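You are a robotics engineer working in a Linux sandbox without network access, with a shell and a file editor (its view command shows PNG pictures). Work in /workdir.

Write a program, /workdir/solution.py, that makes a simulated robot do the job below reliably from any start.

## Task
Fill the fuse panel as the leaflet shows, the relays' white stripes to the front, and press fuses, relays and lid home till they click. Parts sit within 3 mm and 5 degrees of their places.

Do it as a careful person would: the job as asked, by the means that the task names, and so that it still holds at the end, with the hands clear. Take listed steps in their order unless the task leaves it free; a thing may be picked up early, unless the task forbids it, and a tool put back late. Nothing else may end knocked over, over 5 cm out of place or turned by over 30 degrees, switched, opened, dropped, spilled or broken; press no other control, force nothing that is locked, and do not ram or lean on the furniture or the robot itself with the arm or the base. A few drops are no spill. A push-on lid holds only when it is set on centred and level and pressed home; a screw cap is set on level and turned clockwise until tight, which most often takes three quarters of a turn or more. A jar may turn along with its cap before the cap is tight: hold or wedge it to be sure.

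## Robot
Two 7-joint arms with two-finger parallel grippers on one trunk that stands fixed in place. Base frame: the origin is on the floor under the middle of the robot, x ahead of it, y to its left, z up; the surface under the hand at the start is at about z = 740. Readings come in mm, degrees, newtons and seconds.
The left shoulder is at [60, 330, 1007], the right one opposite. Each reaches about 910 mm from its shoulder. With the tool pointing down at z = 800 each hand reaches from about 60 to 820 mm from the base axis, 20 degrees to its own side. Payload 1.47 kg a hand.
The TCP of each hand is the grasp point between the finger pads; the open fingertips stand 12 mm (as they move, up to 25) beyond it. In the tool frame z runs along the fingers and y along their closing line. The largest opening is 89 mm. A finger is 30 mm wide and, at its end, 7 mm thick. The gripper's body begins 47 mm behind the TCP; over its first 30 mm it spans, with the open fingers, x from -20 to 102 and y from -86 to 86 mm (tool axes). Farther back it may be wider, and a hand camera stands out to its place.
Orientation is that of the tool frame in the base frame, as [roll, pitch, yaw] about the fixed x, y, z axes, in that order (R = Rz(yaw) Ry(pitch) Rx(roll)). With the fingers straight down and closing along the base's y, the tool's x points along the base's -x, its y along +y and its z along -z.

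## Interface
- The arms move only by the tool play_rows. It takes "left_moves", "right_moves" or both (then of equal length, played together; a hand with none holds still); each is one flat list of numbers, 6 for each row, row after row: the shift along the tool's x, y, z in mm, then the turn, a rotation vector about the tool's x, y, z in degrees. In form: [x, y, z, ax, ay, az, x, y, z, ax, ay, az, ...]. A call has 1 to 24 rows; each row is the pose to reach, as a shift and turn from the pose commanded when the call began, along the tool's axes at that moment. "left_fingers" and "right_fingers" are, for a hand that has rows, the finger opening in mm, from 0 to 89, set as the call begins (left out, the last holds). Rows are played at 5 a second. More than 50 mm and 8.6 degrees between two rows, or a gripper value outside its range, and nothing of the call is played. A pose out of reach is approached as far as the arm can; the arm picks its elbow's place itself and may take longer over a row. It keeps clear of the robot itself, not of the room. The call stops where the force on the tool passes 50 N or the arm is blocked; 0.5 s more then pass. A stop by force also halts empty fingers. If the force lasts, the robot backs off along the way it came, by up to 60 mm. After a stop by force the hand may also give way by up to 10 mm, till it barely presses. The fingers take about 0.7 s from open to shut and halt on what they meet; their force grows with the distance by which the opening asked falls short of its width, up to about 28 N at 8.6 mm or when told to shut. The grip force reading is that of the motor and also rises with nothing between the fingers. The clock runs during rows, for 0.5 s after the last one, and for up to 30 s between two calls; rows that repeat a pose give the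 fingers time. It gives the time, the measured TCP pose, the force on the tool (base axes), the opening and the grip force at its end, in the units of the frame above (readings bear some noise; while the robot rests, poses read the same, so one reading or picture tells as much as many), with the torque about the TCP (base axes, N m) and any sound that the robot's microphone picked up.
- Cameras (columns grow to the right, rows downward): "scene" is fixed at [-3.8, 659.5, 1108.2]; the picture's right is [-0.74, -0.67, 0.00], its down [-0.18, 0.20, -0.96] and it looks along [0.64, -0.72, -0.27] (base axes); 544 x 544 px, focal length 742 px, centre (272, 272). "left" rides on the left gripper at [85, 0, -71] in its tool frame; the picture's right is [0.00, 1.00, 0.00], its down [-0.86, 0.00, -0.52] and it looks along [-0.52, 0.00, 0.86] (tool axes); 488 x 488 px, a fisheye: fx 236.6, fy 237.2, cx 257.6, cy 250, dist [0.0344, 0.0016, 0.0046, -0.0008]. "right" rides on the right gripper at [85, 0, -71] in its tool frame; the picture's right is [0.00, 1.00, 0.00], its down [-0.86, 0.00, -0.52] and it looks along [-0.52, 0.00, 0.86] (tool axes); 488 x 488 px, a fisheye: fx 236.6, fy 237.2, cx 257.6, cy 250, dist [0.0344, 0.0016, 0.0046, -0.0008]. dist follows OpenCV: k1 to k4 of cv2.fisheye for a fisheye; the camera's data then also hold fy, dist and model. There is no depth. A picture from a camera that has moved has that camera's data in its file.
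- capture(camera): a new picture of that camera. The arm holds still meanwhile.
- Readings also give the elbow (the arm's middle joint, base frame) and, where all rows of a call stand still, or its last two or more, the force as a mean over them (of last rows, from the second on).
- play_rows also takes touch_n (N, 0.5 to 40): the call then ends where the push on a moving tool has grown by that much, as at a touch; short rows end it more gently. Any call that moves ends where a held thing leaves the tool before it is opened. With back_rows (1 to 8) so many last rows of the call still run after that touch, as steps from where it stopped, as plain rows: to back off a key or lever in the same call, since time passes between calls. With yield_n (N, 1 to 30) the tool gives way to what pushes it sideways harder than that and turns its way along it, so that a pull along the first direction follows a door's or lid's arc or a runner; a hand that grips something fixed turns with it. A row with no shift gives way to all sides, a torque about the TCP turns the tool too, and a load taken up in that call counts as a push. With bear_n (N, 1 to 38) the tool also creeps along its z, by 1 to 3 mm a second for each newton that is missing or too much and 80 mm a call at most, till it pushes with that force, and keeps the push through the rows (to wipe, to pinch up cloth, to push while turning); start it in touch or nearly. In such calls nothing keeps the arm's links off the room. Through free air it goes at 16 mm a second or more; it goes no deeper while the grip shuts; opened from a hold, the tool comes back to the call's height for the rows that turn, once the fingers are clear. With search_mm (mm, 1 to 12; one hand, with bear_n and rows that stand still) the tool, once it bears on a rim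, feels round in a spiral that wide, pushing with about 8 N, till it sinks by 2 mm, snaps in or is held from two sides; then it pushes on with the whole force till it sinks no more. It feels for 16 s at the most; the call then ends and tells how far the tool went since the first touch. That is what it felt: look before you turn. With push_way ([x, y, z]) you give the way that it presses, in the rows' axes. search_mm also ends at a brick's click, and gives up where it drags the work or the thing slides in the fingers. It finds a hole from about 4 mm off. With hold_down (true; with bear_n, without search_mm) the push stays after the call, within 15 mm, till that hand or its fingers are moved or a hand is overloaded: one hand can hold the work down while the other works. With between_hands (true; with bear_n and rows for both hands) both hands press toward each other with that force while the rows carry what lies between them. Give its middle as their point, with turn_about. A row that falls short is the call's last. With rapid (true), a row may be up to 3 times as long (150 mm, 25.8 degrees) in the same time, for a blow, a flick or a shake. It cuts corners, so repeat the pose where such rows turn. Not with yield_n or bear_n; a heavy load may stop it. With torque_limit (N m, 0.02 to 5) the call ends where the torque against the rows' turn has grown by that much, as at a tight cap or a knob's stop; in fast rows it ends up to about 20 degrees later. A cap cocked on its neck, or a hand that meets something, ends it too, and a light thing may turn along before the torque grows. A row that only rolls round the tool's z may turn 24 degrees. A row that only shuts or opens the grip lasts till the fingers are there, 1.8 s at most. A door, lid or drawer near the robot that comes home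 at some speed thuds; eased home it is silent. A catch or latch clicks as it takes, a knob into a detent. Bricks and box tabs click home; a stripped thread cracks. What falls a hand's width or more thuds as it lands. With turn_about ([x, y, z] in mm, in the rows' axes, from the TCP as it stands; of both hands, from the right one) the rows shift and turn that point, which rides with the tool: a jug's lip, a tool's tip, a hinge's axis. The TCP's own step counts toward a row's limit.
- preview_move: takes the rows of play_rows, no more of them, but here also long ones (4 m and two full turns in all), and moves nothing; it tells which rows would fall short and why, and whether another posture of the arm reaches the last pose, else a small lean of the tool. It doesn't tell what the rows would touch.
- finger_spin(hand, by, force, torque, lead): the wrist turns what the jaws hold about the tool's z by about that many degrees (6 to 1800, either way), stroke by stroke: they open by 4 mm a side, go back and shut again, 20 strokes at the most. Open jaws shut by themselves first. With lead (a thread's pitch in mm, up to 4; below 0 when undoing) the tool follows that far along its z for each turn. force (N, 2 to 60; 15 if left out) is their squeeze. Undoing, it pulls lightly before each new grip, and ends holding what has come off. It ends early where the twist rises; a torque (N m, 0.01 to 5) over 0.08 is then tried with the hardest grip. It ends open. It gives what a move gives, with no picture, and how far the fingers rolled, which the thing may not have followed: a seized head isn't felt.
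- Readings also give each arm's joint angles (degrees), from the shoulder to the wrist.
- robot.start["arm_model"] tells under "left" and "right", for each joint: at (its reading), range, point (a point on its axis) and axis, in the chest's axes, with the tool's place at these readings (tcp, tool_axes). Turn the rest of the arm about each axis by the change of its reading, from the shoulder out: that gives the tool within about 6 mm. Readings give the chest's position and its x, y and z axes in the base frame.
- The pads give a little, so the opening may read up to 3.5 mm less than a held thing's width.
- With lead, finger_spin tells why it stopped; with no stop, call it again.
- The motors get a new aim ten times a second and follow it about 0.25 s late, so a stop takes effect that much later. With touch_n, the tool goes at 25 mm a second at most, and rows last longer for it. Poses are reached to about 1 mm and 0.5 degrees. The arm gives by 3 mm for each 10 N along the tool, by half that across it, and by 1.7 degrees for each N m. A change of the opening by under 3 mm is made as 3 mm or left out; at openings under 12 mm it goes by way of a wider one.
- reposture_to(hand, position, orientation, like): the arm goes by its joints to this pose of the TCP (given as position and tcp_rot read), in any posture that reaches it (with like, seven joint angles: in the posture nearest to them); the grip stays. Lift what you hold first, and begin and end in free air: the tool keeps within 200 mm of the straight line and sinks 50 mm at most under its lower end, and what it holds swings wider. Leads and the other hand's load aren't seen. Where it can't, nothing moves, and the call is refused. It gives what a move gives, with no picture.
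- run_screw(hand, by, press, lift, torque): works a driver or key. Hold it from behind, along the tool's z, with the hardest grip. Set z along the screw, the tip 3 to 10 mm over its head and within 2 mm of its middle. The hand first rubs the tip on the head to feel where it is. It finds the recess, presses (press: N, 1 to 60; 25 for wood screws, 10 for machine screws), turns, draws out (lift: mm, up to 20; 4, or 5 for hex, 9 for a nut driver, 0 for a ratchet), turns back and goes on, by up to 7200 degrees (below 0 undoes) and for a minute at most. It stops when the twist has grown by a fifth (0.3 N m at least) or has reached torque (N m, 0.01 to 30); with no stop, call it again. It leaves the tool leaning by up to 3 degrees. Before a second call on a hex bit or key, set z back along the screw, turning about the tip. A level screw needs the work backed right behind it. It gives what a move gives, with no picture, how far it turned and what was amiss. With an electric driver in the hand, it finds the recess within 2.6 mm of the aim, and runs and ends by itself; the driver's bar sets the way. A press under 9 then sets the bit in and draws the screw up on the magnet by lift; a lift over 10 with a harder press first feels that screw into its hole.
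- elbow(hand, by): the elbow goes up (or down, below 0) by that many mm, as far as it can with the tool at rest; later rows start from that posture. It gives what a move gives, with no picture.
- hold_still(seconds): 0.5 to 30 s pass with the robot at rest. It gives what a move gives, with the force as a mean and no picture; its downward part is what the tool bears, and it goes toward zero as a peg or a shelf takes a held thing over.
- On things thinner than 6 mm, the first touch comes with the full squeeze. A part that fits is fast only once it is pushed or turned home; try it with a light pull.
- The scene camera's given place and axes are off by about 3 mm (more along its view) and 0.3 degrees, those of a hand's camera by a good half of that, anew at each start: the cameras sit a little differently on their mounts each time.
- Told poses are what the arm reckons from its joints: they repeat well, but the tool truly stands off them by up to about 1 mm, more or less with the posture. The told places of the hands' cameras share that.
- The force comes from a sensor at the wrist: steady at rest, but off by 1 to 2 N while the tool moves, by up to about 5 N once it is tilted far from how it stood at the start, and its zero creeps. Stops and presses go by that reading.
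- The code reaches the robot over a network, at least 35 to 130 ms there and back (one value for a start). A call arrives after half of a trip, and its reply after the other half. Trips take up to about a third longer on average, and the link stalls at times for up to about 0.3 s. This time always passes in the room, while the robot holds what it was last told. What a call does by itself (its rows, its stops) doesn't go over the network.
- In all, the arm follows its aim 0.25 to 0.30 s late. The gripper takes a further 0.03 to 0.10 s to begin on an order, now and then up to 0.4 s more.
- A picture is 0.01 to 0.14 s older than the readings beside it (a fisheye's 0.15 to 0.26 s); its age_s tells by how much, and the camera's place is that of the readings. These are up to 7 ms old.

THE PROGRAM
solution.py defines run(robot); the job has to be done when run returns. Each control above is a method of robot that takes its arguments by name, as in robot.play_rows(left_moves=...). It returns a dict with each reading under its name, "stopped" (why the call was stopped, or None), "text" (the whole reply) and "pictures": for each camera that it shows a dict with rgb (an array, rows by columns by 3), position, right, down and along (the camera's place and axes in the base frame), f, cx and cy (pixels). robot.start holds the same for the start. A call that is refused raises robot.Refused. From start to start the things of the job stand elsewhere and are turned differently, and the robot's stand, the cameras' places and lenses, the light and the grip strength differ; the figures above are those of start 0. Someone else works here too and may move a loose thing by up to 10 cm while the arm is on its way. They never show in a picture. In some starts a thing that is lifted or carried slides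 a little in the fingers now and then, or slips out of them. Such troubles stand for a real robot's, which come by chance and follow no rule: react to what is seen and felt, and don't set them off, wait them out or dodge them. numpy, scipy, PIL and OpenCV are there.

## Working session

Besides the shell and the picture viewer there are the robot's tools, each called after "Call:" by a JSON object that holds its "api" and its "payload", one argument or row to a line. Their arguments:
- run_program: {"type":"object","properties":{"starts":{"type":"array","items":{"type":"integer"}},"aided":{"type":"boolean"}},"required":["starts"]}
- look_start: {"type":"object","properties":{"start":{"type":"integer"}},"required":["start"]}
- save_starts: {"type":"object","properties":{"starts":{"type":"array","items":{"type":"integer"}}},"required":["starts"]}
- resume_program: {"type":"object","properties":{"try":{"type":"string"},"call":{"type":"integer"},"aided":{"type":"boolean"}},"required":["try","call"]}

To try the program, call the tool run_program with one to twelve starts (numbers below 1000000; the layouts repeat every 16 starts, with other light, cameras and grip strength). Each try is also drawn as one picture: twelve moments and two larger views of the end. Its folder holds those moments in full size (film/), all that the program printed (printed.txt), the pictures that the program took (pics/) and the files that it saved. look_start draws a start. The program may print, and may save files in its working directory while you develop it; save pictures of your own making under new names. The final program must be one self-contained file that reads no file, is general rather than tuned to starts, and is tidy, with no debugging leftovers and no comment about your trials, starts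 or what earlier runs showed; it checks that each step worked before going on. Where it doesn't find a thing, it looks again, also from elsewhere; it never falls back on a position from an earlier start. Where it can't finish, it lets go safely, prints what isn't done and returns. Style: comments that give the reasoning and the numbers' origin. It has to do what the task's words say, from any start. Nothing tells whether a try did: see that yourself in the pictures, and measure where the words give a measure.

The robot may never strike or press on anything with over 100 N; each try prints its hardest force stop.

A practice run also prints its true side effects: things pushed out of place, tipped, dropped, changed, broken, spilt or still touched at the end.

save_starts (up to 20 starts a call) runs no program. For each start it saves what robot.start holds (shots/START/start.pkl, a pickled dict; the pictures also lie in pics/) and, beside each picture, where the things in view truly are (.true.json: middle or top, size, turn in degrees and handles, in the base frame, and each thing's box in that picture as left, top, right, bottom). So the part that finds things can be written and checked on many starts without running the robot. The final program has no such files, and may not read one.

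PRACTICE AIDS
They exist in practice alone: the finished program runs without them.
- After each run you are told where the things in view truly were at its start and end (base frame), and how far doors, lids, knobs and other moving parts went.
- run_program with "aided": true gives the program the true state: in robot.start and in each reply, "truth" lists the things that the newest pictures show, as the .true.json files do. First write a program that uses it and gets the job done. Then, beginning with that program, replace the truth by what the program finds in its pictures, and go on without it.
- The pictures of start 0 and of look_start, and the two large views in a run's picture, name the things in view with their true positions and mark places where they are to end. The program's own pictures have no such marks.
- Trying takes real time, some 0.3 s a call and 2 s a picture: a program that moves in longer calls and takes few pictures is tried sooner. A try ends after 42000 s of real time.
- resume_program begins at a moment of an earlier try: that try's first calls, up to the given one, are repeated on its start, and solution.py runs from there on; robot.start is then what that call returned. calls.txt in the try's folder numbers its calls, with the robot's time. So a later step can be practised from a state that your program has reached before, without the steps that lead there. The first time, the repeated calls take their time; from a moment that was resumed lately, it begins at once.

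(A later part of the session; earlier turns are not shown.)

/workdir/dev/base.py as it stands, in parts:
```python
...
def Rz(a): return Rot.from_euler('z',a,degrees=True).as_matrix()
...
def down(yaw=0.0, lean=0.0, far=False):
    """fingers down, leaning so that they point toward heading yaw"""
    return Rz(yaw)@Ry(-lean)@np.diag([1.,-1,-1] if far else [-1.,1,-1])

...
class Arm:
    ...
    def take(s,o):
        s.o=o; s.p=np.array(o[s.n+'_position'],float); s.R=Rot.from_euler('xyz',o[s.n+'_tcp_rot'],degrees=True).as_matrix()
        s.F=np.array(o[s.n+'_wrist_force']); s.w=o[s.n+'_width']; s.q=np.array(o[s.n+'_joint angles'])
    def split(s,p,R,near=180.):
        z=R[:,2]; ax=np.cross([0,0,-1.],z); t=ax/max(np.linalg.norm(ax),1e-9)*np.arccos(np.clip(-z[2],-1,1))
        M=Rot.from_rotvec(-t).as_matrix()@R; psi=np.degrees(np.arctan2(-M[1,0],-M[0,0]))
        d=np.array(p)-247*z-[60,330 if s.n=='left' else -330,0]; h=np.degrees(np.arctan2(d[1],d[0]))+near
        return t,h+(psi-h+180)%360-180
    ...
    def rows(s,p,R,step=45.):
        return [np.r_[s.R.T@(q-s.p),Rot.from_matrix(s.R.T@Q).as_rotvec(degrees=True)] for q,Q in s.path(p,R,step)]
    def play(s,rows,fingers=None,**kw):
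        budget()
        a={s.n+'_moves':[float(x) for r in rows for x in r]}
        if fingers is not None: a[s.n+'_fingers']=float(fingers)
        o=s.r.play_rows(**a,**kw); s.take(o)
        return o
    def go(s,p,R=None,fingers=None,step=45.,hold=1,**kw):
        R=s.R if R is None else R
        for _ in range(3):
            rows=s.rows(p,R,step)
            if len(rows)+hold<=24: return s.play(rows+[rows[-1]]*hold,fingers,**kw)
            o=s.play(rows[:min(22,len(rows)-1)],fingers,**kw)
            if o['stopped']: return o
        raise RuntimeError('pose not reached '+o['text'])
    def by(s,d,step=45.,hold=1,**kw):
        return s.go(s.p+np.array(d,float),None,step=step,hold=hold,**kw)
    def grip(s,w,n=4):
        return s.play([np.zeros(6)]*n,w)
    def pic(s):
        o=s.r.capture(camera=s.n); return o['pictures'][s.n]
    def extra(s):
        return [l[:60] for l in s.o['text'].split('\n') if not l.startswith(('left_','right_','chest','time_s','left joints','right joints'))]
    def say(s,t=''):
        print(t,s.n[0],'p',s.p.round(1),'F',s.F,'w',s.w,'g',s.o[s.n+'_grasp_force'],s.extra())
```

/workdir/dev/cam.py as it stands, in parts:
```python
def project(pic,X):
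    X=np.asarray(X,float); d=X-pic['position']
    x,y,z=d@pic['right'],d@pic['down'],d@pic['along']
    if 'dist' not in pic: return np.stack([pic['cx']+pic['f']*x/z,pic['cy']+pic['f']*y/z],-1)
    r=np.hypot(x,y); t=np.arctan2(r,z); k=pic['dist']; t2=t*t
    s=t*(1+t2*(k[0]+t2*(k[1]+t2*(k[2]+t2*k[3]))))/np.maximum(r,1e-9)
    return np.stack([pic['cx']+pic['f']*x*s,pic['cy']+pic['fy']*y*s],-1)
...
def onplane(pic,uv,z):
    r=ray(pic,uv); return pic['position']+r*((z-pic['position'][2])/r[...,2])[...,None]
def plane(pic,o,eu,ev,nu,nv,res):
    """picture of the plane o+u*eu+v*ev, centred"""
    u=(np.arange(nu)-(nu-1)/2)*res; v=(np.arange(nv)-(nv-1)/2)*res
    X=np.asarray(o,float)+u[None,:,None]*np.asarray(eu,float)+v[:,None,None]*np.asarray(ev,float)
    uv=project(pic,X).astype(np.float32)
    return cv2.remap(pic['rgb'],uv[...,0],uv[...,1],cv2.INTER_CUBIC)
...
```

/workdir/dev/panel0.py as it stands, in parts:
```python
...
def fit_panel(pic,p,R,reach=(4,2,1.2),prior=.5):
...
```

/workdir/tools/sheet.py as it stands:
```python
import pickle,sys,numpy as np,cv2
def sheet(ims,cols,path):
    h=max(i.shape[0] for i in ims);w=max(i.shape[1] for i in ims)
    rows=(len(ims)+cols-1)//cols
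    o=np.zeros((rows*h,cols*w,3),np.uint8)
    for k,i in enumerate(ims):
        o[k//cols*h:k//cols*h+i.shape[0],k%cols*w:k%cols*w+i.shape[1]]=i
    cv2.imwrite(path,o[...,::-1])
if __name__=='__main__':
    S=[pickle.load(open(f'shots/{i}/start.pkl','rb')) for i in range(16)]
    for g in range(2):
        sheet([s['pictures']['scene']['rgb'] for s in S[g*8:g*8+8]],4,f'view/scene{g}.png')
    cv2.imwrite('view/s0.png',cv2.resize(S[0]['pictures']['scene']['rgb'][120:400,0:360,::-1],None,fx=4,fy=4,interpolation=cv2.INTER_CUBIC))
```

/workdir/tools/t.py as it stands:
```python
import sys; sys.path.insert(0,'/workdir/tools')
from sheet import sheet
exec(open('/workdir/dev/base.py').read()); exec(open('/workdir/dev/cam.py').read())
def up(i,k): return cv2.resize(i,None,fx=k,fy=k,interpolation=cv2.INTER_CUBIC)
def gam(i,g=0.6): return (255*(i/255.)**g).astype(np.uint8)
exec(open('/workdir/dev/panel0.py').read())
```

```bash
cd /workdir; cat dev/base.py dev/cam.py dev/panel0.py > solution.py; cat >> solution.py <<'E'

def run(robot):
    R=Arm(robot,'right'); L=Arm(robot,'left')
    R.go([400,-400,1000])
    Rt=down(0,10,True)
    L.go([630,50,850],Rt); L.go([630,50,850],Rt)
    R0=L.R.copy(); p0=L.p.copy(); c=np.zeros(3); log=[]
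    def step(d,n=1,hold=1,tag='',**kw):
        nonlocal c
        d=np.array(d,float); rows=[np.r_[R0.T@d*(i+1)/n,0,0,0] for i in range(n)]
        t=L.o['time_s']; L.play(rows+[rows[-1]]*hold,**kw); c=c+d
        log.append((tag,c.copy(),L.p-p0-c,L.F,Rot.from_matrix(L.R@R0.T).as_rotvec(degrees=True),L.q,L.o['time_s']-t,L.o['stopped']))
    for i in range(3): step([0,0,0],tag='still')
    for ax in range(3):
        for sg in (1,1,1,1,1,1,-1,-1,-1,-1,-1,-1):
            step(np.eye(3)[ax]*.3*sg,tag='small')
    for i in range(4):
        step([0,0,-8],n=8,tag='dn'); step([0,0,0],hold=4,tag='wait'); step([0,0,8],tag='up'); step([0,0,0],hold=4,tag='wait')
    for i in range(3):
        step([0,0,-8],n=16,tag='dnT',touch_n=6); step([0,0,8],n=4,tag='up')
    pickle.dump(log,open('log.pkl','wb'))
E
```

```text
(no output)
```

Call:
{"api": "run_program", "payload": {
  "starts": [0],
  "aided": true
}}

```text
start 0: the program ran to its end; ended at 90 s after 65 calls; force stops 0; side effects: none; picture: runs/009_start0/film.png
truly, at the start (base frame, mm): grey relay middle [468.0, -312.0, 759.0], turned -98.0 degrees; black relay middle [576.0, -398.0, 754.0], turned 116.0 degrees; green relay middle [446.0, -157.0, 759.0], turned -120.0 degrees; green maxi fuse middle [696.0, 168.0, 764.0], turned -122.0 degrees; blue maxi fuse middle [728.0, 219.0, 764.0], turned -122.0 degrees; red blade fuse middle [567.0, 234.0, 757.0], turned -82.0 degrees; orange blade fuse middle [529.0, 182.0, 757.0], turned -82.0 degrees; yellow blade fuse middle [579.0, 143.0, 757.0], turned -82.0 degrees; blue blade fuse middle [517.0, 273.0, 757.0], turned -82.0 degrees; blue blade fuse middle [573.0, 188.0, 757.0], turned -82.0 degrees; white blade fuse middle [536.0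, 137.0, 757.0], turned -82.0 degrees; red blade fuse middle [523.0, 228.0, 757.0], turned -82.0 degrees; yellow blade fuse middle [560.0, 279.0, 757.0], turned -82.0 degrees; panel lid middle [714.0, -313.0, 772.0], turned -92.0 degrees; long fuse holder middle [548.0, 208.0, 747.0], turned -82.0 degrees; short fuse holder middle [712.0, 194.0, 750.0], turned -122.0 degrees
truly, at the end (base frame, mm): grey relay middle [468.0, -312.0, 759.0], turned -98.0 degrees; black relay middle [576.0, -398.0, 754.0], turned 116.0 degrees; green relay middle [446.0, -157.0, 759.0], turned -120.0 degrees; green maxi fuse middle [696.0, 168.0, 764.0], turned -122.0 degrees; blue maxi fuse middle [728.0, 219.0, 764.0], turned -122.0 degrees; red blade fuse middle [567.0, 234.0, 757.0], turned -82.0 degrees; orange blade fuse middle [529.0, 182.0, 757.0], turned -82.0 degrees; yellow blade fuse middle [579.0, 143.0, 757.0], turned -82.0 degrees; blue blade fuse middle [517.0, 273.0, 757.0], turned -82.0 degrees; blue blade fuse middle [573.0, 188.0, 757.0], turned -82.0 degrees; white blade fuse middle [536.0, 137.0, 757.0], turned -82.0 degrees; red blade fuse middle [523.0, 228.0, 757.0], turned -82.0 degrees; yellow blade fuse middle [560.0, 279.0, 757.0], turned -82.0 degrees; panel lid middle [714.0, -313.0, 772.0], turned -92.0 degrees; short fuse holder middle [712.0, 194.0, 750.0], turned -122.0 degrees; long fuse holder middle [548.0, 208.0, 747.0], turned -82.0 degrees
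```

```bash
cd /workdir; python3 - <<'E'
import pickle,numpy as np
np.set_printoptions(precision=1,suppress=True,linewidth=200)
for l in pickle.load(open('runs/009_start0/log.pkl','rb')): print(l[0],*l[1].round(1),'|',*l[2].round(1),'|',*l[4].round(1),'|',round(l[6],1),l[7] or '')
E
```

```text
still 0.0 0.0 0.0 | -0.2 -0.1 0.0 | 0.0 0.0 0.0 | 1.0 
still 0.0 0.0 0.0 | -0.2 -0.1 0.0 | 0.0 0.0 0.0 | 1.0 
still 0.0 0.0 0.0 | -0.2 -0.1 0.0 | 0.0 0.0 0.0 | 1.0 
small 0.3 0.0 0.0 | -0.5 -0.1 0.0 | 0.0 0.0 0.0 | 0.9 
small 0.6 0.0 0.0 | 0.1 0.7 -0.1 | 0.0 0.0 0.0 | 1.0 
small 0.9 0.0 0.0 | 0.4 -0.1 0.0 | 0.0 0.0 0.0 | 1.0 
small 1.2 0.0 0.0 | -0.0 -0.1 0.0 | 0.0 0.0 0.0 | 0.9 
small 1.5 0.0 0.0 | -0.2 -0.1 0.0 | 0.0 0.0 0.0 | 1.0 
small 1.8 0.0 0.0 | 0.2 0.6 -0.2 | -0.1 0.0 -0.0 | 1.0 
small 1.5 0.0 0.0 | 0.5 0.6 -0.2 | 0.0 0.0 0.0 | 0.9 
small 1.2 0.0 0.0 | -0.0 -0.1 -0.1 | 0.0 0.0 0.0 | 1.0 
small 0.9 0.0 0.0 | 0.3 -0.2 -0.1 | 0.0 0.0 0.0 | 1.0 
small 0.6 0.0 0.0 | 0.6 -0.2 -0.1 | 0.0 0.0 0.0 | 1.0 
small 0.3 0.0 0.0 | 0.2 0.6 -0.1 | 0.0 0.0 0.0 | 0.9 
small -0.0 0.0 0.0 | -0.3 0.0 -0.1 | 0.0 0.0 0.0 | 1.0 
small -0.0 0.3 0.0 | -0.3 -0.4 -0.1 | 0.0 0.0 0.0 | 0.9 
small -0.0 0.6 0.0 | 0.6 0.0 -0.1 | 0.0 0.0 0.0 | 1.0 
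small -0.0 0.9 0.0 | 0.6 -0.3 -0.1 | 0.0 0.0 0.0 | 1.0 
small -0.0 1.2 0.0 | -0.2 0.3 0.0 | 0.0 0.0 0.0 | 1.0 
small -0.0 1.5 0.0 | -0.2 0.0 -0.1 | 0.0 0.0 0.0 | 0.9 
small -0.0 1.8 0.0 | -0.2 -0.3 -0.1 | 0.0 0.0 0.0 | 1.0 
small -0.0 1.5 0.0 | -0.2 0.0 -0.1 | 0.0 0.0 0.0 | 1.0 
small -0.0 1.2 0.0 | -0.2 0.3 -0.1 | 0.0 0.0 0.0 | 0.9 
small -0.0 0.9 0.0 | -0.2 0.6 -0.1 | 0.0 0.0 0.0 | 1.0 
small -0.0 0.6 0.0 | 0.4 0.2 -0.2 | 0.0 0.0 0.0 | 1.0 
small -0.0 0.3 0.0 | 0.0 -0.3 0.0 | 0.0 0.0 0.0 | 0.9 
small -0.0 -0.0 0.0 | 0.0 0.0 0.0 | 0.0 0.0 0.0 | 1.0 
small -0.0 -0.0 0.3 | 0.0 0.0 -0.3 | 0.0 0.0 0.0 | 1.0 
small -0.0 -0.0 0.6 | -0.1 0.2 0.4 | 0.0 0.0 0.0 | 0.9 
small -0.0 -0.0 0.9 | -0.2 0.2 -0.0 | 0.0 0.0 0.0 | 1.0 
small -0.0 -0.0 1.2 | -0.1 0.2 -0.3 | 0.0 0.0 0.0 | 1.0 
small -0.0 -0.0 1.5 | -0.2 0.2 -0.6 | 0.0 0.0 0.0 | 1.0 
small -0.0 -0.0 1.8 | -0.1 0.1 0.2 | -0.1 0.0 -0.0 | 0.9 
small -0.0 -0.0 1.5 | -0.2 0.2 0.3 | 0.0 0.0 0.0 | 1.0 
small -0.0 -0.0 1.2 | -0.3 0.1 -0.5 | 0.0 0.0 0.0 | 1.0 
small -0.0 -0.0 0.9 | -0.2 0.1 -0.0 | 0.0 0.0 0.0 | 0.9 
small -0.0 -0.0 0.6 | -0.2 0.1 0.3 | 0.0 0.0 0.0 | 1.0 
small -0.0 -0.0 0.3 | -0.1 0.2 -0.6 | 0.0 0.0 0.0 | 1.0 
small -0.0 -0.0 -0.0 | -0.1 0.2 -0.1 | 0.0 0.0 0.0 | 0.9 
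dn -0.0 -0.0 -8.0 | -0.2 -0.1 -0.1 | 0.0 0.0 0.0 | 2.4 
wait -0.0 -0.0 -8.0 | -0.1 0.0 0.0 | 0.0 0.0 0.0 | 1.6 
up -0.0 -0.0 0.0 | -0.1 0.2 -0.4 | 0.0 0.0 0.0 | 0.9 
wait -0.0 -0.0 0.0 | 0.1 0.3 -0.3 | 0.0 0.0 0.0 | 1.6 
dn -0.0 -0.0 -8.0 | 0.0 0.1 0.3 | -0.1 0.0 -0.0 | 2.4 
wait -0.0 -0.0 -8.0 | -0.1 0.2 0.3 | 0.0 0.0 0.0 | 1.5 
up -0.0 -0.0 0.0 | -0.4 0.1 -0.4 | 0.0 0.0 0.0 | 1.0 
wait -0.0 -0.0 0.0 | -0.4 0.1 -0.5 | 0.0 0.0 0.0 | 1.6 
dn -0.0 -0.0 -8.0 | 0.3 0.4 0.1 | 0.0 0.0 0.0 | 2.3 
wait -0.0 -0.0 -8.0 | 0.2 0.5 0.1 | 0.0 0.0 0.0 | 1.6 
up -0.0 -0.0 0.0 | 0.1 -0.1 -0.6 | 0.0 0.0 0.0 | 1.0 
wait -0.0 -0.0 0.0 | 0.1 -0.1 -0.4 | 0.0 0.0 0.0 | 1.6 
dn -0.0 -0.0 -8.0 | 0.1 -0.4 0.2 | 0.0 0.0 0.0 | 2.3 
wait -0.0 -0.0 -8.0 | 0.1 -0.3 0.2 | 0.0 0.0 0.0 | 1.6 
up -0.0 -0.0 0.0 | 0.3 0.7 -0.5 | 0.0 0.1 -0.0 | 1.0 
wait -0.0 -0.0 0.0 | 0.3 0.5 -0.3 | 0.0 0.0 0.0 | 1.5 
dnT -0.0 -0.0 -8.0 | -0.2 0.6 -0.3 | 0.0 0.0 0.0 | 4.0 
up -0.0 -0.0 0.0 | 0.1 0.0 -0.3 | -0.1 0.0 -0.0 | 1.6 
dnT -0.0 -0.0 -8.0 | -0.1 0.0 -0.3 | 0.3 -0.3 -0.0 | 3.9 
up -0.0 -0.0 0.0 | -0.3 0.2 0.5 | 0.3 -0.3 -0.0 | 1.6 
dnT -0.0 -0.0 -8.0 | 0.1 0.6 -0.6 | 0.3 -0.3 -0.0 | 4.0 
up -0.0 -0.0 0.0 | -0.3 0.1 0.0 | 0.3 -0.3 -0.0 | 1.5 
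```

```bash
cd /workdir; cat dev/base.py dev/cam.py dev/panel0.py > solution.py; cat >> solution.py <<'E'

def run(robot):
    R=Arm(robot,'right'); L=Arm(robot,'left')
    P=[]; log=[]
    def shot(a,tag):
        p=a.pic(); P.append((tag,a.n,a.p.copy(),a.R.copy(),a.w,p)); pickle.dump(P,open('P.pkl','wb'))
    R.go([400,-400,1000])
    lean=10
    Rt=down(8,lean,True)
    f=np.array([523,228,756])
    corner=np.array([-15,0,25.])
    tcp=f-Rt@corner+Rz(8)@[-9,0,0]
    L.go(tcp+[0,0,60],Rt,fingers=26)
    L.go(tcp+[0,0,15],Rt)
    L.go(tcp,Rt,step=4); shot(L,'at'); L.say('at')
    L.grip(0); L.say('grip')
    L.by([0,0,12],step=2)
    L.by([0,0,60]); L.by([-80,0,0]); shot(L,'lifted')
    Rt=down(0,lean,True)
    s=np.array([640.3-11.5+1,-31+83.3,776+2])
    tcp=s-Rt@corner+[-9,0,0]
    L.go(tcp+[0,0,40],Rt)
    L.go(tcp+[0,0,10],Rt); shot(L,'over2'); L.say('over'); print(tcp)
    def probe(dx,dy):
        L.go(tcp+[dx,dy,9.5],Rt); a=L.p-tcp
        o=L.go(L.p-[0,0,9],Rt,step=1,hold=0,touch_n=5)
        z=(L.p-tcp); log.append((a,z,L.F,L.extra())); pickle.dump(log,open('log.pkl','wb'))
        L.by([0,0,9.5-z[2]],hold=0); return z
    for dy in (-1,0,1):
        for dx in np.arange(-1.5,2.6,.5): probe(dx,dy)
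    shot(L,'end')
    L.go(tcp+[-1,1.5,8.5],Rt)
    o=L.play([np.zeros(6)]*4,bear_n=20,search_mm=4,push_way=[float(x) for x in L.R.T@[0,0,-1]]); print(L.p-tcp,L.F,[l for l in o['text'].split('\n') if not l.startswith(('left_','right_','chest'))])
    shot(L,'end')
E
```

```text
(no output)
```

Call:
{"api": "run_program", "payload": {
  "starts": [0],
  "aided": true
}}

```text
start 0: the program ran to its end; ended at 143 s after 99 calls; force stops 0; side effects: fb fuse is still touched; picture: runs/010_start0/film.png
truly, at the start (base frame, mm): grey relay middle [468.0, -312.0, 759.0], turned -98.0 degrees; black relay middle [576.0, -398.0, 754.0], turned 116.0 degrees; green relay middle [446.0, -157.0, 759.0], turned -120.0 degrees; green maxi fuse middle [696.0, 168.0, 764.0], turned -122.0 degrees; blue maxi fuse middle [728.0, 219.0, 764.0], turned -122.0 degrees; red blade fuse middle [567.0, 234.0, 757.0], turned -82.0 degrees; orange blade fuse middle [529.0, 182.0, 757.0], turned -82.0 degrees; yellow blade fuse middle [579.0, 143.0, 757.0], turned -82.0 degrees; blue blade fuse middle [517.0, 273.0, 757.0], turned -82.0 degrees; blue blade fuse middle [573.0, 188.0, 757.0], turned -82.0 degrees; white blade fuse middle [536.0, 137.0, 757.0], turned -82.0 degrees; red blade fuse middle [523.0, 228.0, 757.0], turned -82.0 degrees; yellow blade fuse middle [560.0, 279.0, 757.0], turned -82.0 degrees; panel lid middle [714.0, -313.0, 772.0], turned -92.0 degrees; long fuse holder middle [548.0, 208.0, 747.0], turned -82.0 degrees; short fuse holder middle [712.0, 194.0, 750.0], turned -122.0 degrees
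truly, at the end (base frame, mm): grey relay middle [468.0, -312.0, 759.0], turned -98.0 degrees; black relay middle [576.0, -398.0, 754.0], turned 116.0 degrees; green relay middle [446.0, -157.0, 759.0], turned -120.0 degrees; green maxi fuse middle [696.0, 168.0, 764.0], turned -122.0 degrees; blue maxi fuse middle [728.0, 219.0, 764.0], turned -122.0 degrees; red blade fuse middle [567.0, 234.0, 757.0], turned -82.0 degrees; orange blade fuse middle [529.0, 182.0, 757.0], turned -82.0 degrees; yellow blade fuse middle [579.0, 143.0, 757.0], turned -82.0 degrees; blue blade fuse middle [517.0, 273.0, 757.0], turned -82.0 degrees; blue blade fuse middle [573.0, 188.0, 757.0], turned -82.0 degrees; white blade fuse middle [536.0, 137.0, 757.0], turned -82.0 degrees; red blade fuse middle [633.0, 52.0, 783.0], turned -91.0 degrees; yellow blade fuse middle [560.0, 279.0, 757.0], turned -82.0 degrees; panel lid middle [714.0, -313.0, 772.0], turned -92.0 degrees; short fuse holder middle [712.0, 194.0, 750.0], turned -122.0 degrees; long fuse holder middle [548.0, 208.0, 747.0], turned -82.0 degrees
at l p [524.5 228.1 783.2] F [-0.1  0.1  0.2] w 26.1 g 0.0 []
grip l p [524.4 228.1 783.3] F [-0.1  0.1  0.4] w 19.1 g 28.2 []
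over l p [632.   53.3 815.7] F [0.2 0.  0. ] w 19.1 g 27.7 []
[631.23  52.3  805.22]
[ 6.47 -0.5   2.28] [-1.5  5.5  5.7] ['time_s: 142.9', "left joints allow a turn about the tool's z of: [230.0, -180.0]", 'the left tool went since the first touch: [6.8, -1.8, -4.0]']
```

```bash
cd /workdir; python3 - <<'E'
import pickle,numpy as np
for l in pickle.load(open('runs/010_start0/log.pkl','rb')): print(*l[0].round(1),'|',*l[1].round(1),'|',*l[2],[x[:17] for x in l[3]])
E
```

```text
-1.7 -1.4 9.7 | -1.2 -1.5 6.7 | 0.2 0.1 0.6 ['stopped in row 8 ']
-1.4 0.1 9.5 | -1.3 -0.7 6.4 | 0.3 0.0 0.4 ['stopped in row 7 ']
-0.5 -1.5 9.9 | -0.5 -1.2 6.7 | 0.2 0.2 0.6 ['stopped in row 7 ']
0.8 -1.9 10.1 | 1.2 -2.0 6.8 | 0.0 0.2 0.5 ['stopped in row 8 ']
0.3 -1.0 9.5 | 0.8 -1.0 6.8 | 0.4 0.1 0.7 ['stopped in row 8 ']
0.3 -0.9 10.1 | 1.2 -1.2 6.8 | -0.2 0.0 0.6 ['stopped in row 8 ']
1.5 -0.7 8.9 | 1.9 -0.9 6.6 | 0.1 -0.1 0.7 ['stopped in row 7 ']
2.5 -1.3 9.3 | 2.8 -0.9 6.6 | 0.3 -0.1 0.5 ['stopped in row 7 ']
1.7 -1.3 8.9 | 2.9 -1.6 6.4 | 0.1 0.3 0.4 ['stopped in row 8 ']
-1.5 -0.2 9.4 | -1.4 -0.7 6.4 | 0.2 0.2 0.5 ['stopped in row 7 ']
-1.5 -0.3 9.6 | -1.5 -0.4 6.4 | 0.3 -0.1 0.6 ['stopped in row 9 ']
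-1.0 -0.3 9.4 | -0.9 -0.5 6.2 | 0.4 0.0 0.3 ['stopped in row 7 ']
-0.1 -0.7 9.7 | -0.2 -0.3 6.3 | -0.4 0.7 0.5 ['stopped in row 8 ']
0.3 0.0 9.4 | 1.1 -0.3 6.3 | 0.7 -0.2 0.5 ['stopped in row 8 ']
0.8 -0.1 9.5 | 1.0 -1.0 6.3 | 0.2 0.2 0.4 ['stopped in row 8 ']
1.1 0.6 9.4 | 1.6 0.2 6.1 | 0.6 -0.1 0.6 ['stopped in row 7 ']
2.2 -0.1 10.4 | 2.2 -0.5 6.1 | 0.3 0.1 0.3 ['stopped in row 8 ']
2.2 -0.1 9.5 | 2.5 -0.6 5.9 | 0.4 0.3 0.2 ['stopped in row 8 ']
-1.2 1.2 9.4 | -1.3 1.3 6.4 | 0.0 0.3 0.3 ['stopped in row 7 ']
-1.2 1.0 9.3 | -1.1 1.0 6.1 | 0.2 0.1 0.3 ['stopped in row 8 ']
-0.3 1.4 9.4 | 0.8 0.9 6.0 | 0.8 0.0 0.2 ['stopped in row 9 ']
0.1 1.3 10.3 | 0.6 0.8 5.7 | 0.6 -0.2 -0.3 ['stopped in row 8 ']
1.0 1.3 9.0 | 0.4 0.6 6.2 | 0.2 0.0 0.3 ['stopped in row 7 ']
1.1 1.5 9.2 | 1.3 0.9 5.8 | 0.6 -0.4 -0.2 ['stopped in row 9 ']
2.1 -0.1 9.9 | 1.6 -0.4 6.1 | 0.0 -0.1 -0.1 ['stopped in row 8 ']
2.1 0.3 9.4 | 1.7 0.3 5.7 | 0.4 -0.2 0.3 ['stopped in row 8 ']
2.0 0.1 9.0 | 1.9 0.1 5.9 | -0.3 0.1 0.5 ['stopped in row 7 ']
```

```bash
cd /workdir; python3 - <<'E'
exec(open('/workdir/tools/t.py').read())
P=pickle.load(open('runs/010_start0/P.pkl','rb'))
ims=[gam(up(P[i][5]['rgb'][270:340,222:292],6),.6) for i in (1,2,3,4)]
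Q=pickle.load(open('runs/004_start0/P.pkl','rb'))
for i,(u,v) in ((2,(-15,-38.5)),(2,(19,-11.5)),(3,(75,-38.5)),(2,(0,30.5))):
    p,R,n,e=fit_panel(Q[i][5],np.array([640.3,-31,775]),Rz(-90))
    ims.append(gam(plane(Q[i][5],R@[u,v,0]+p,R[:,0],-R[:,1],420,420,.09),.7))
sheet(ims,4,'view/a.png')
E
```

```text
(no output)
```

View /workdir/view/a.png

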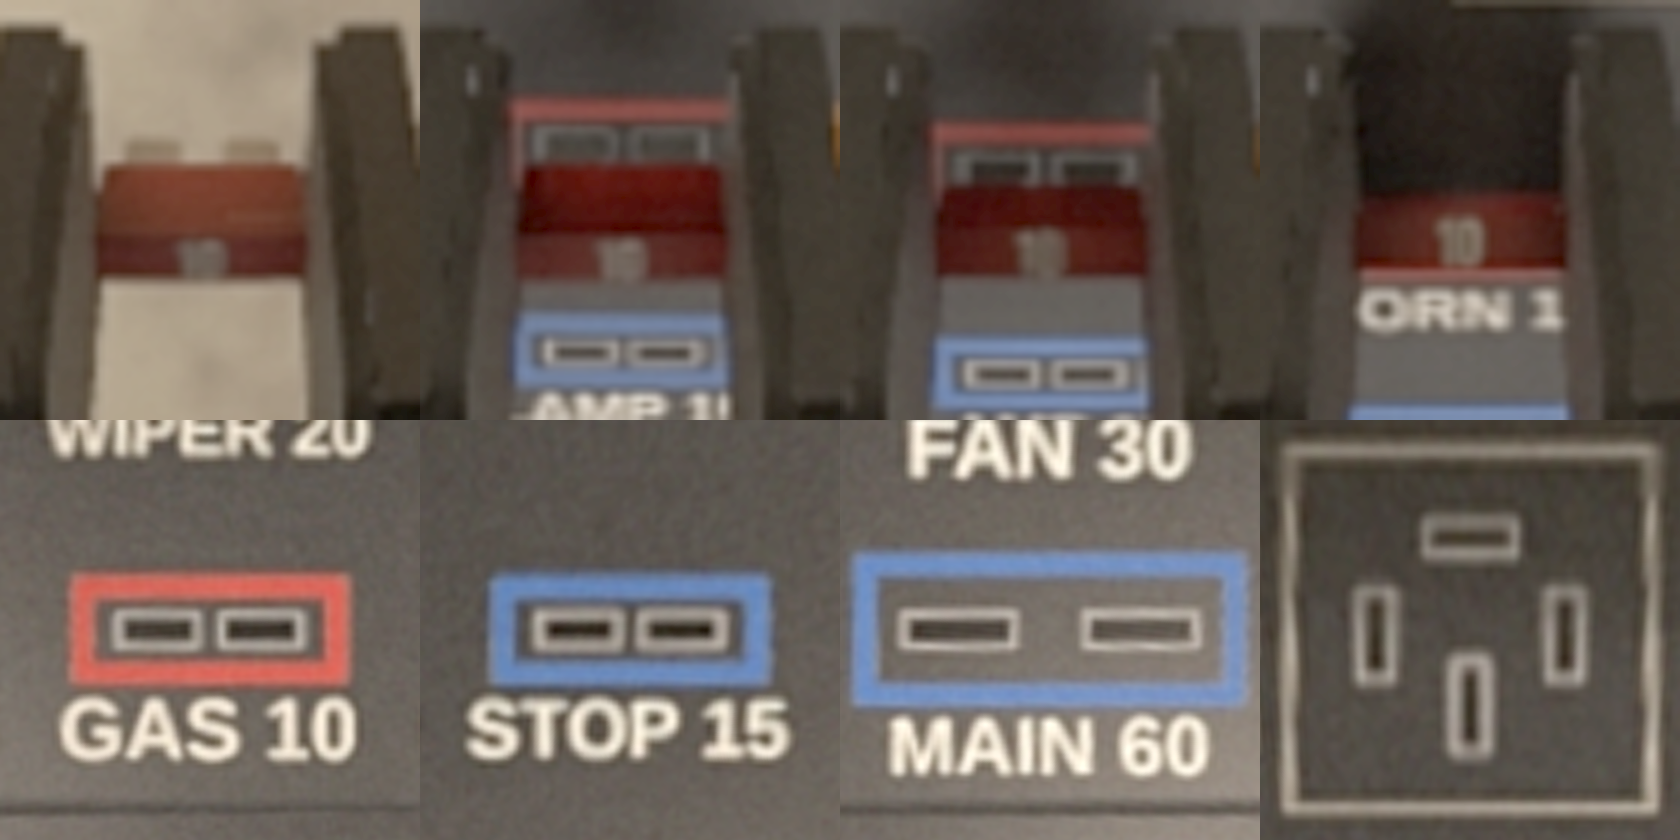

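```bash
cd /workdir; cat >> tools/t.py <<'E'
def shifted(pic,R,off):
    q=dict(pic); q['position']=pic['position']+R@np.asarray(off[:3])
    if len(off)>3:
        M=R@Rot.from_rotvec(off[3:],degrees=True).as_matrix()@R.T
        for k in ('right','down','along'): q[k]=M@pic[k]
    return q
def calib(P,idx,guess,zprior=None):
    obs=[]
    for i in idx:
        p,R,n,e=fit_panel(P[i][5],np.array(guess,float),Rz(-90),prior=3); obs.append((p,R,P[i][3],P[i][5]['position']))
    def res(x):
        r=[]
        for p,R,T,c in obs:
            M=T@Rot.from_rotvec(x[3:6],degrees=True).as_matrix()@T.T
            r+=list((c+T@x[:3]+M@(p-c)-x[6:9])/.5); r+=list(Rot.from_matrix(M@R@Rz(-x[9])).as_rotvec(degrees=True)/.15)
        return np.r_[r,x[:3]/3,x[3:6]/.25,[] if zprior is None else [(x[8]-zprior)/.3]]
    o=least_squares(res,np.r_[np.zeros(6),guess,-90]); return o.x,o.fun
E
python3 - <<'E'
exec(open('/workdir/tools/t.py').read())
P=pickle.load(open('runs/007_start0/P.pkl','rb')); Q=pickle.load(open('runs/010_start0/P.pkl','rb'))
x,f=calib(P+Q,(0,1,2,3,9,10,16,17),(640.3,-31,777)); print(x, f[:48].reshape(8,6)*[.5,.5,.5,.15,.15,.15],sep='\n')
x,f=calib(P+Q,(0,1,2,3,9,10,16,17),(640.3,-31,777),776); print(x)
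# fingers against the nominal model
def fingers(w):
    ext=12+55*np.sqrt(1-((w/2-8.885)/55)**2)-42.04
    return [np.array([[15,s*w/2,ext-30],[15,s*w/2,ext],[-15,s*w/2,ext],[15,s*w/2,ext],[15,s*(w/2+7),ext],[15,s*(w/2+7),ext-18]]) for s in (1,-1)]
ims=[]
for e,box in ((P[1],(140,260,60)),(P[1],(325,260,60)),(Q[1],(215,255,85))):
    pic=shifted(e[5],e[3],x[:6]); k=600/box[2]
    im=gam(cv2.resize(pic['rgb'][box[1]:box[1]+box[2],box[0]:box[0]+box[2]],(600,600),interpolation=cv2.INTER_CUBIC),.5).copy()
    for F in fingers(e[4]):
        uv=(project(pic,F@e[3].T+e[2])-box[:2]+.5)*k-.5
        cv2.polylines(im,[np.round(uv).astype(np.int32)],False,(255,0,0),1)
    ims.append(im)
sheet(ims,3,'view/a.png')
E
```

```text
[ -0.87   1.63   3.11   0.    -0.11   0.07 638.88 -31.34 776.1  -90.14]
[[ 0.53 -0.25  0.48 -0.03 -0.14 -0.02]
 [-0.33 -1.19  0.03  0.05  0.02 -0.09]
 [ 0.17  0.04  0.16 -0.01 -0.29  0.01]
 [-0.02  0.2  -0.1   0.   -0.16 -0.12]
 [ 0.17  0.83  0.22 -0.02  0.03  0.03]
 [ 0.24  0.3   0.05 -0.14  0.08  0.1 ]
 [-0.4   0.56 -1.34 -0.05  0.11  0.11]
 [-0.37 -0.49  0.51 -0.    0.12 -0.01]]
[ -0.88   1.63   3.2    0.    -0.11   0.07 638.89 -31.34 776.01 -90.14]
```

View /workdir/view/a.png

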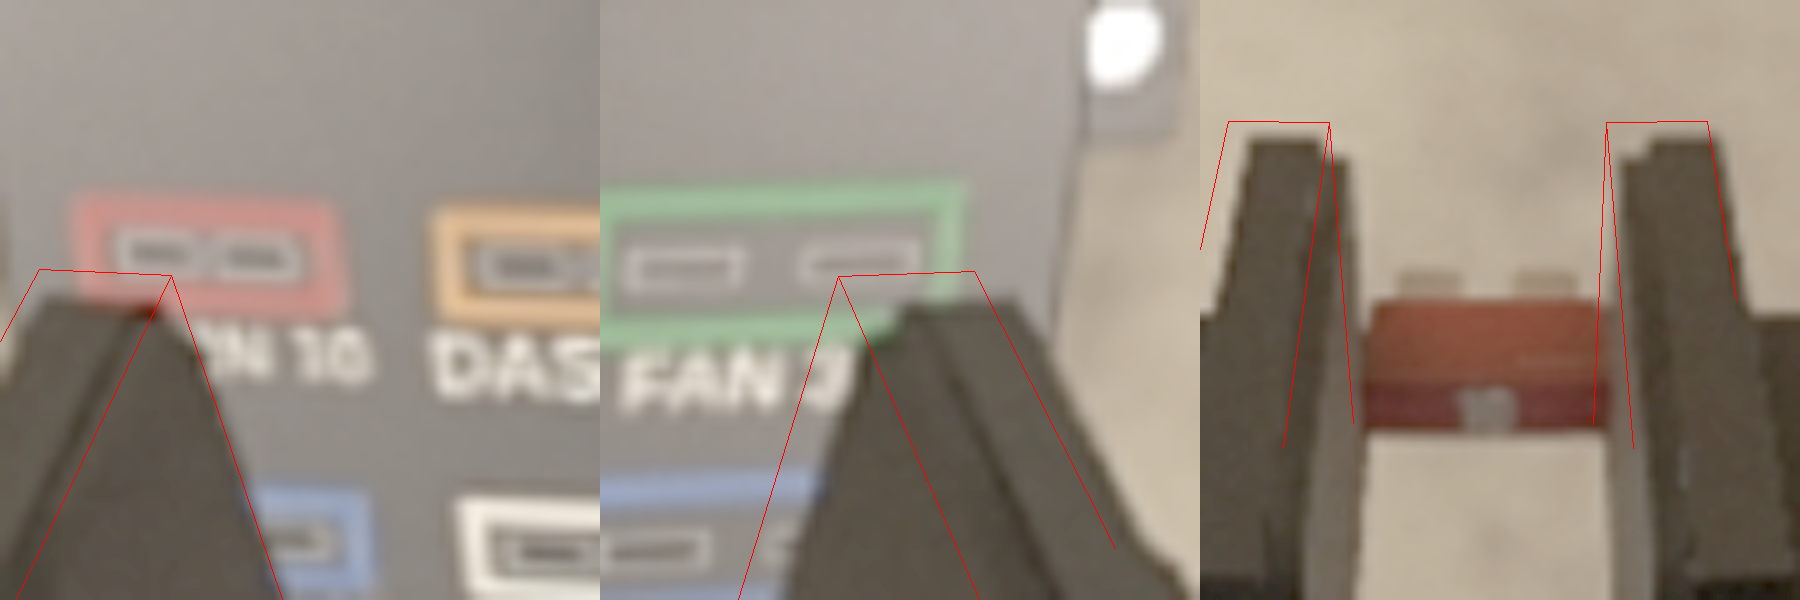

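```bash
cd /workdir; python3 - <<'E'
exec(open('/workdir/tools/t.py').read())
P=pickle.load(open('runs/007_start0/P.pkl','rb')); Q=pickle.load(open('runs/010_start0/P.pkl','rb'))
off=np.array([-.88,1.63,3.2,0,-.11,.07])
def edges(e,c0,c1,r0,r1):
    g=e[5]['rgb'][r0:r1,c0:c1].astype(float).mean(1); d=np.linalg.norm(np.diff(g,axis=0),axis=1)
    o=[]
    for i in range(1,len(d)-1):
        if d[i]>d[i-1] and d[i]>=d[i+1] and d[i]>6: o.append((round(r0+i+.5+.5*(d[i-1]-d[i+1])/(d[i-1]-2*d[i]+d[i+1]),2),int(d[i])))
    return o
for e,g,cols in ((Q[1],Q[0],((244,250),(260,266))),(P[8],P[6],((244,250),(260,266)))):
    pic=shifted(e[5],e[3],off); 
    # carry the camera back to the grasp pose
    M=g[3]@e[3].T; pic=dict(pic,position=g[2]+M@(pic['position']-e[2]),**{k:M@pic[k] for k in('right','down','along')})
    for c0,c1 in cols:
        E=edges(e,c0,c1,285,325); print([(float(a),b) for a,b in E])
        for (r,s),z in zip(E,(747.5,754,766.3,766.3)):
            X=onplane(pic,[(c0+c1-1)/2,r],z)-[523,228,0]; print('   ',z,(Rz(82)@X)[:2],end='')
        print()
# landing point of the tips at the picture over2 in run 10
e=Q[2]; p,R,n,err=fit_panel(e[5],np.array([640.3,-31,779]),Rz(-90))
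for h in (0,3,4,5):
    X=onplane(e[5],[254.6,292.9],p[2]+h); print(h,R.T@(X-p)-[-83,-11.5,0])
print(e[2])
E
```

```text
[(292.68, 30), (296.73, 37), (308.6, 10), (316.42, 68)]
    747.5 [-3.78  0.32]    754 [-3.47  1.73]    766.3 [-2.94  2.52]    766.3 [-3.09 -2.42]
[(292.72, 26), (296.73, 40), (306.61, 8), (308.66, 8), (316.49, 70)]
    747.5 [5.41 0.26]    754 [5.29 1.7 ]    766.3 [5.06 3.72]    766.3 [5.06 2.46]
[(290.59, 13), (299.3, 43), (301.42, 36), (309.57, 16), (318.04, 94), (320.56, 10)]
    747.5 [-3.79  5.44]    754 [-3.5   2.68]    766.3 [-2.79  6.8 ]    766.3 [-2.88  2.18]
[(290.6, 13), (299.31, 37), (301.51, 42), (309.73, 14), (318.11, 95), (320.46, 7)]
    747.5 [5.59 5.44]    754 [5.52 2.69]    766.3 [5.35 6.76]    766.3 [5.37 2.11]
0 [-0.44  0.49  0.09]
3 [-0.39  2.34  3.09]
4 [-0.37  2.96  4.09]
5 [-0.36  3.58  5.09]
[632.   53.3 815.7]
```

```bash
cd /workdir; cat dev/base.py dev/cam.py dev/panel0.py > solution.py; cat >> solution.py <<'E'

def run(robot):
    L=Arm(robot,'left')
    P=[]; log=[]
    def shot(a,tag):
        p=a.pic(); P.append((tag,a.n,a.p.copy(),a.R.copy(),a.w,p)); pickle.dump(P,open('P.pkl','wb'))
    Rt=L.R.copy(); tcp=np.array([631.23-2.2,52.3+.6,805.22])
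    def f(v): return ' '.join('%.1f'%x for x in v)
    for dx,dy in ((-1.2,0),(1.2,0),(-.7,0),(.7,0),(0,1.2),(0,-1.2),(0,0)):
        L.go(tcp+[dx,dy,8],Rt)
        s=''
        for k in range(3):
            L.by([0,0,-1]); s+=f(L.p-tcp)+' F '+f(L.F)+' | '
        print(s)
        if dx or dy: L.by([0,0,3])
    shot(L,'in')
    for k in range(16):
        L.by([0,0,-1]); print(f(L.p-tcp),'F',f(L.F),L.extra())
        if L.F[2]>36: break
    shot(L,'home')
E
grep -n capture runs/010_start0/calls.txt | head -4
```

```text
6:6 11.4 s capture
11:11 17.4 s capture
14:14 20.4 s capture
96:96 124.8 s capture
```

Call:
{"api": "resume_program", "payload": {
  "try": "runs/010_start0",
  "call": 14,
  "aided": true
}}

```text
start 0: the program ran to its end; ended at 69 s after 52 calls; force stops 0; side effects: fb fuse is still touched; picture: runs/011_start0/film.png
truly, at the start (base frame, mm): grey relay middle [468.0, -312.0, 759.0], turned -98.0 degrees; black relay middle [576.0, -398.0, 754.0], turned 116.0 degrees; green relay middle [446.0, -157.0, 759.0], turned -120.0 degrees; green maxi fuse middle [696.0, 168.0, 764.0], turned -122.0 degrees; blue maxi fuse middle [728.0, 219.0, 764.0], turned -122.0 degrees; red blade fuse middle [567.0, 234.0, 757.0], turned -82.0 degrees; orange blade fuse middle [529.0, 182.0, 757.0], turned -82.0 degrees; yellow blade fuse middle [579.0, 143.0, 757.0], turned -82.0 degrees; blue blade fuse middle [517.0, 273.0, 757.0], turned -82.0 degrees; blue blade fuse middle [573.0, 188.0, 757.0], turned -82.0 degrees; white blade fuse middle [536.0, 137.0, 757.0], turned -82.0 degrees; red blade fuse middle [523.0, 228.0, 757.0], turned -82.0 degrees; yellow blade fuse middle [560.0, 279.0, 757.0], turned -82.0 degrees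; panel lid middle [714.0, -313.0, 772.0], turned -92.0 degrees; long fuse holder middle [548.0, 208.0, 747.0], turned -82.0 degrees; short fuse holder middle [712.0, 194.0, 750.0], turned -122.0 degrees
truly, at the end (base frame, mm): grey relay middle [468.0, -312.0, 759.0], turned -98.0 degrees; black relay middle [576.0, -398.0, 754.0], turned 116.0 degrees; green relay middle [446.0, -157.0, 759.0], turned -120.0 degrees; green maxi fuse middle [696.0, 168.0, 764.0], turned -122.0 degrees; blue maxi fuse middle [728.0, 219.0, 764.0], turned -122.0 degrees; red blade fuse middle [567.0, 234.0, 757.0], turned -82.0 degrees; orange blade fuse middle [529.0, 182.0, 757.0], turned -82.0 degrees; yellow blade fuse middle [579.0, 143.0, 757.0], turned -82.0 degrees; blue blade fuse middle [517.0, 273.0, 757.0], turned -82.0 degrees; blue blade fuse middle [573.0, 188.0, 757.0], turned -82.0 degrees; white blade fuse middle [536.0, 137.0, 757.0], turned -82.0 degrees; red blade fuse middle [632.0, 53.0, 786.0], turned -90.0 degrees; yellow blade fuse middle [560.0, 279.0, 757.0], turned -82.0 degrees; panel lid middle [714.0, -313.0, 772.0], turned -92.0 degrees; short fuse holder middle [712.0, 194.0, 750.0], turned -122.0 degrees; long fuse holder middle [548.0, 208.0, 747.0], turned -82.0 degrees
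-1.0 -0.2 7.7 F 0.9 0.0 1.3 | -1.1 -0.1 7.6 F 1.5 -0.1 1.7 | -0.9 -0.3 6.9 F 0.4 0.3 2.9 | 
0.5 -0.4 7.8 F -0.3 0.1 0.3 | 0.5 -0.5 7.5 F -0.3 0.3 1.5 | 0.6 -0.6 7.1 F -0.7 0.5 2.8 | 
0.1 0.0 7.7 F 2.1 0.7 1.3 | 0.2 -0.3 7.0 F 0.7 0.8 2.9 | 0.1 -0.3 6.9 F 1.4 0.3 3.2 | 
0.7 -0.1 7.8 F 1.9 0.1 0.2 | 0.8 -0.2 7.5 F 0.6 0.3 1.9 | 0.6 -0.2 6.8 F -0.2 0.3 3.6 | 
0.2 0.4 7.7 F 2.5 0.7 1.1 | 0.2 0.5 7.6 F 2.8 -0.4 1.5 | 0.2 0.6 7.3 F 2.5 -0.3 2.6 | 
-0.0 -1.2 8.1 F 0.3 0.0 1.0 | -0.2 -1.1 7.4 F 0.2 0.0 1.6 | -0.2 -1.4 7.0 F -0.6 0.3 3.1 | 
1.0 0.1 7.4 F 0.2 0.1 -0.2 | 1.0 0.1 6.8 F 0.1 0.1 0.4 | 1.0 0.1 6.8 F -0.3 0.5 2.1 | 
1.0 0.1 6.8 F -1.0 0.7 3.9 []
1.0 0.1 6.8 F -1.9 1.2 5.5 []
1.1 0.1 6.8 F -2.4 1.3 6.9 []
1.1 0.1 6.8 F -3.4 2.2 8.6 []
1.0 0.1 6.8 F -2.7 1.1 9.2 []
1.1 0.1 6.8 F -3.4 1.4 10.5 []
1.1 0.1 6.8 F -4.2 1.8 12.1 []
1.1 0.1 6.8 F -5.1 2.3 13.7 []
1.2 0.1 6.7 F -5.8 2.8 15.1 []
2.4 0.1 6.5 F -4.4 3.2 15.6 []
2.6 0.1 6.5 F -4.3 2.6 16.7 []
3.0 -0.1 6.2 F -4.7 2.9 18.1 []
3.6 -0.2 6.0 F -4.2 2.8 18.8 []
3.7 -0.2 5.9 F -3.7 2.9 20.0 []
4.4 -0.3 5.4 F -3.6 2.8 20.9 []
4.5 -0.3 5.4 F -3.4 3.6 21.4 []
```

```bash
cd /workdir; ls runs/011_start0/pics runs/011_start0/film; python3 - <<'E'
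exec(open('/workdir/tools/t.py').read())
P=pickle.load(open('runs/011_start0/P.pkl','rb'))
ims=[gam(up(P[i][5]['rgb'][270:340,222:292],6),.55) for i in (0,1)]
import glob
f=sorted(glob.glob('runs/011_start0/pics/*left.png')); print(f)
for n in f[:2]: ims.append(gam(up(cv2.imread(n)[270:340,222:292,::-1],6),.55))
sheet(ims,4,'view/a.png')
E
```

```text
runs/011_start0/film:
00_0s.png
01_7s.png
02_13s.png
03_19s.png
04_24s.png
05_30s.png
06_42s.png
07_48s.png
08_54s.png
09_60s.png
10_65s.png
11_69s.png

runs/011_start0/pics:
018_left.json
018_left.png
059_left.json
059_left.png
078_left.json
078_left.png
['runs/011_start0/pics/018_left.png', 'runs/011_start0/pics/059_left.png', 'runs/011_start0/pics/078_left.png']
```

View /workdir/view/a.png

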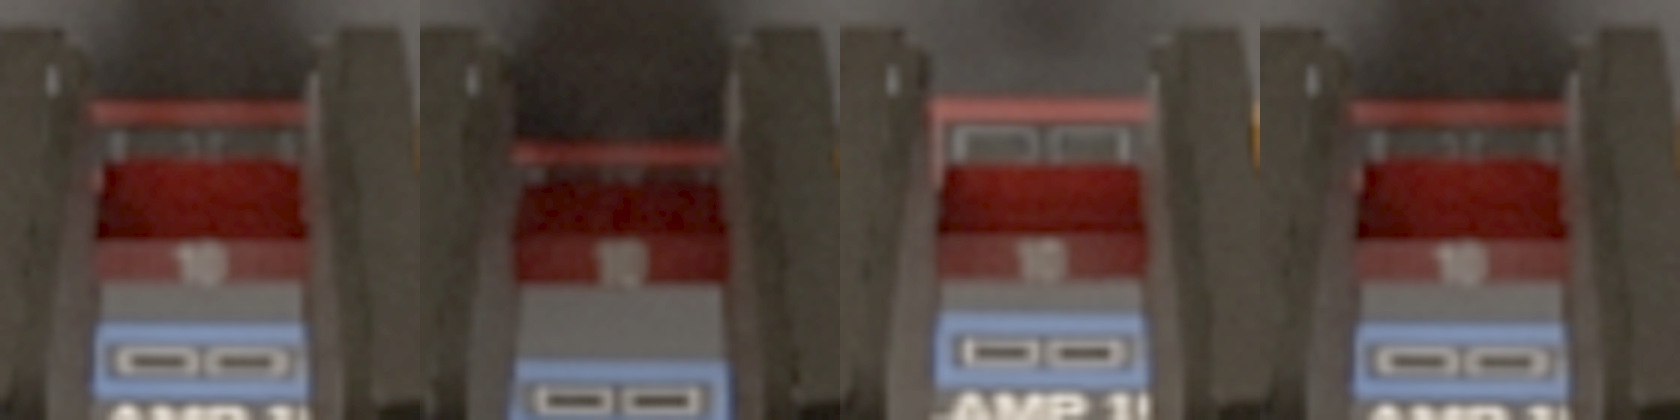

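```bash
cd /workdir; cat dev/base.py dev/cam.py dev/panel0.py > solution.py; cat >> solution.py <<'E'

def run(robot):
    L=Arm(robot,'left'); R=Arm(robot,'right')
    P=[]; log=[]
    def shot(a,tag):
        p=a.pic(); P.append((tag,a.n,a.p.copy(),a.R.copy(),a.w,p)); pickle.dump(P,open('P.pkl','wb'))
    def f(v): return ' '.join('%.1f'%x for x in v)
    Rt=L.R.copy(); tcp=np.array([631.23-2.2,52.3+.6,805.22])
    z=np.array([0,np.cos(.2),-np.sin(.2)]); x=np.array([1.,0,0]); Q=np.c_[x,np.cross(z,x),z]
    R.grip(0)
    o=robot.reposture_to(hand='right',position=[520,-60,870],orientation=[float(a) for a in Rot.from_matrix(Q).as_euler('xyz',degrees=True)]); R.take(o); R.say('rp')
    R.go([543,-40,800],Q,touch_n=10); R.go([543,55,795],Q,touch_n=10); R.say('obs'); print(R.q)
    shot(R,'a')
    L.take(R.o)
    L.go(tcp+[0,0,10],Rt); L.go(tcp+[0,0,10],Rt,hold=3); L.say('over'); shot(R,'b'); shot(L,'b')
    for k in range(22):
        L.by([0,0,-1]); print(f(L.p-tcp),'F',f(L.F),L.extra())
        if k in (1,3,6,10,15): shot(R,'c%d'%k)
        if L.F[2]>36: break
    shot(R,'home'); shot(L,'home')
E
```

```text
(no output)
```

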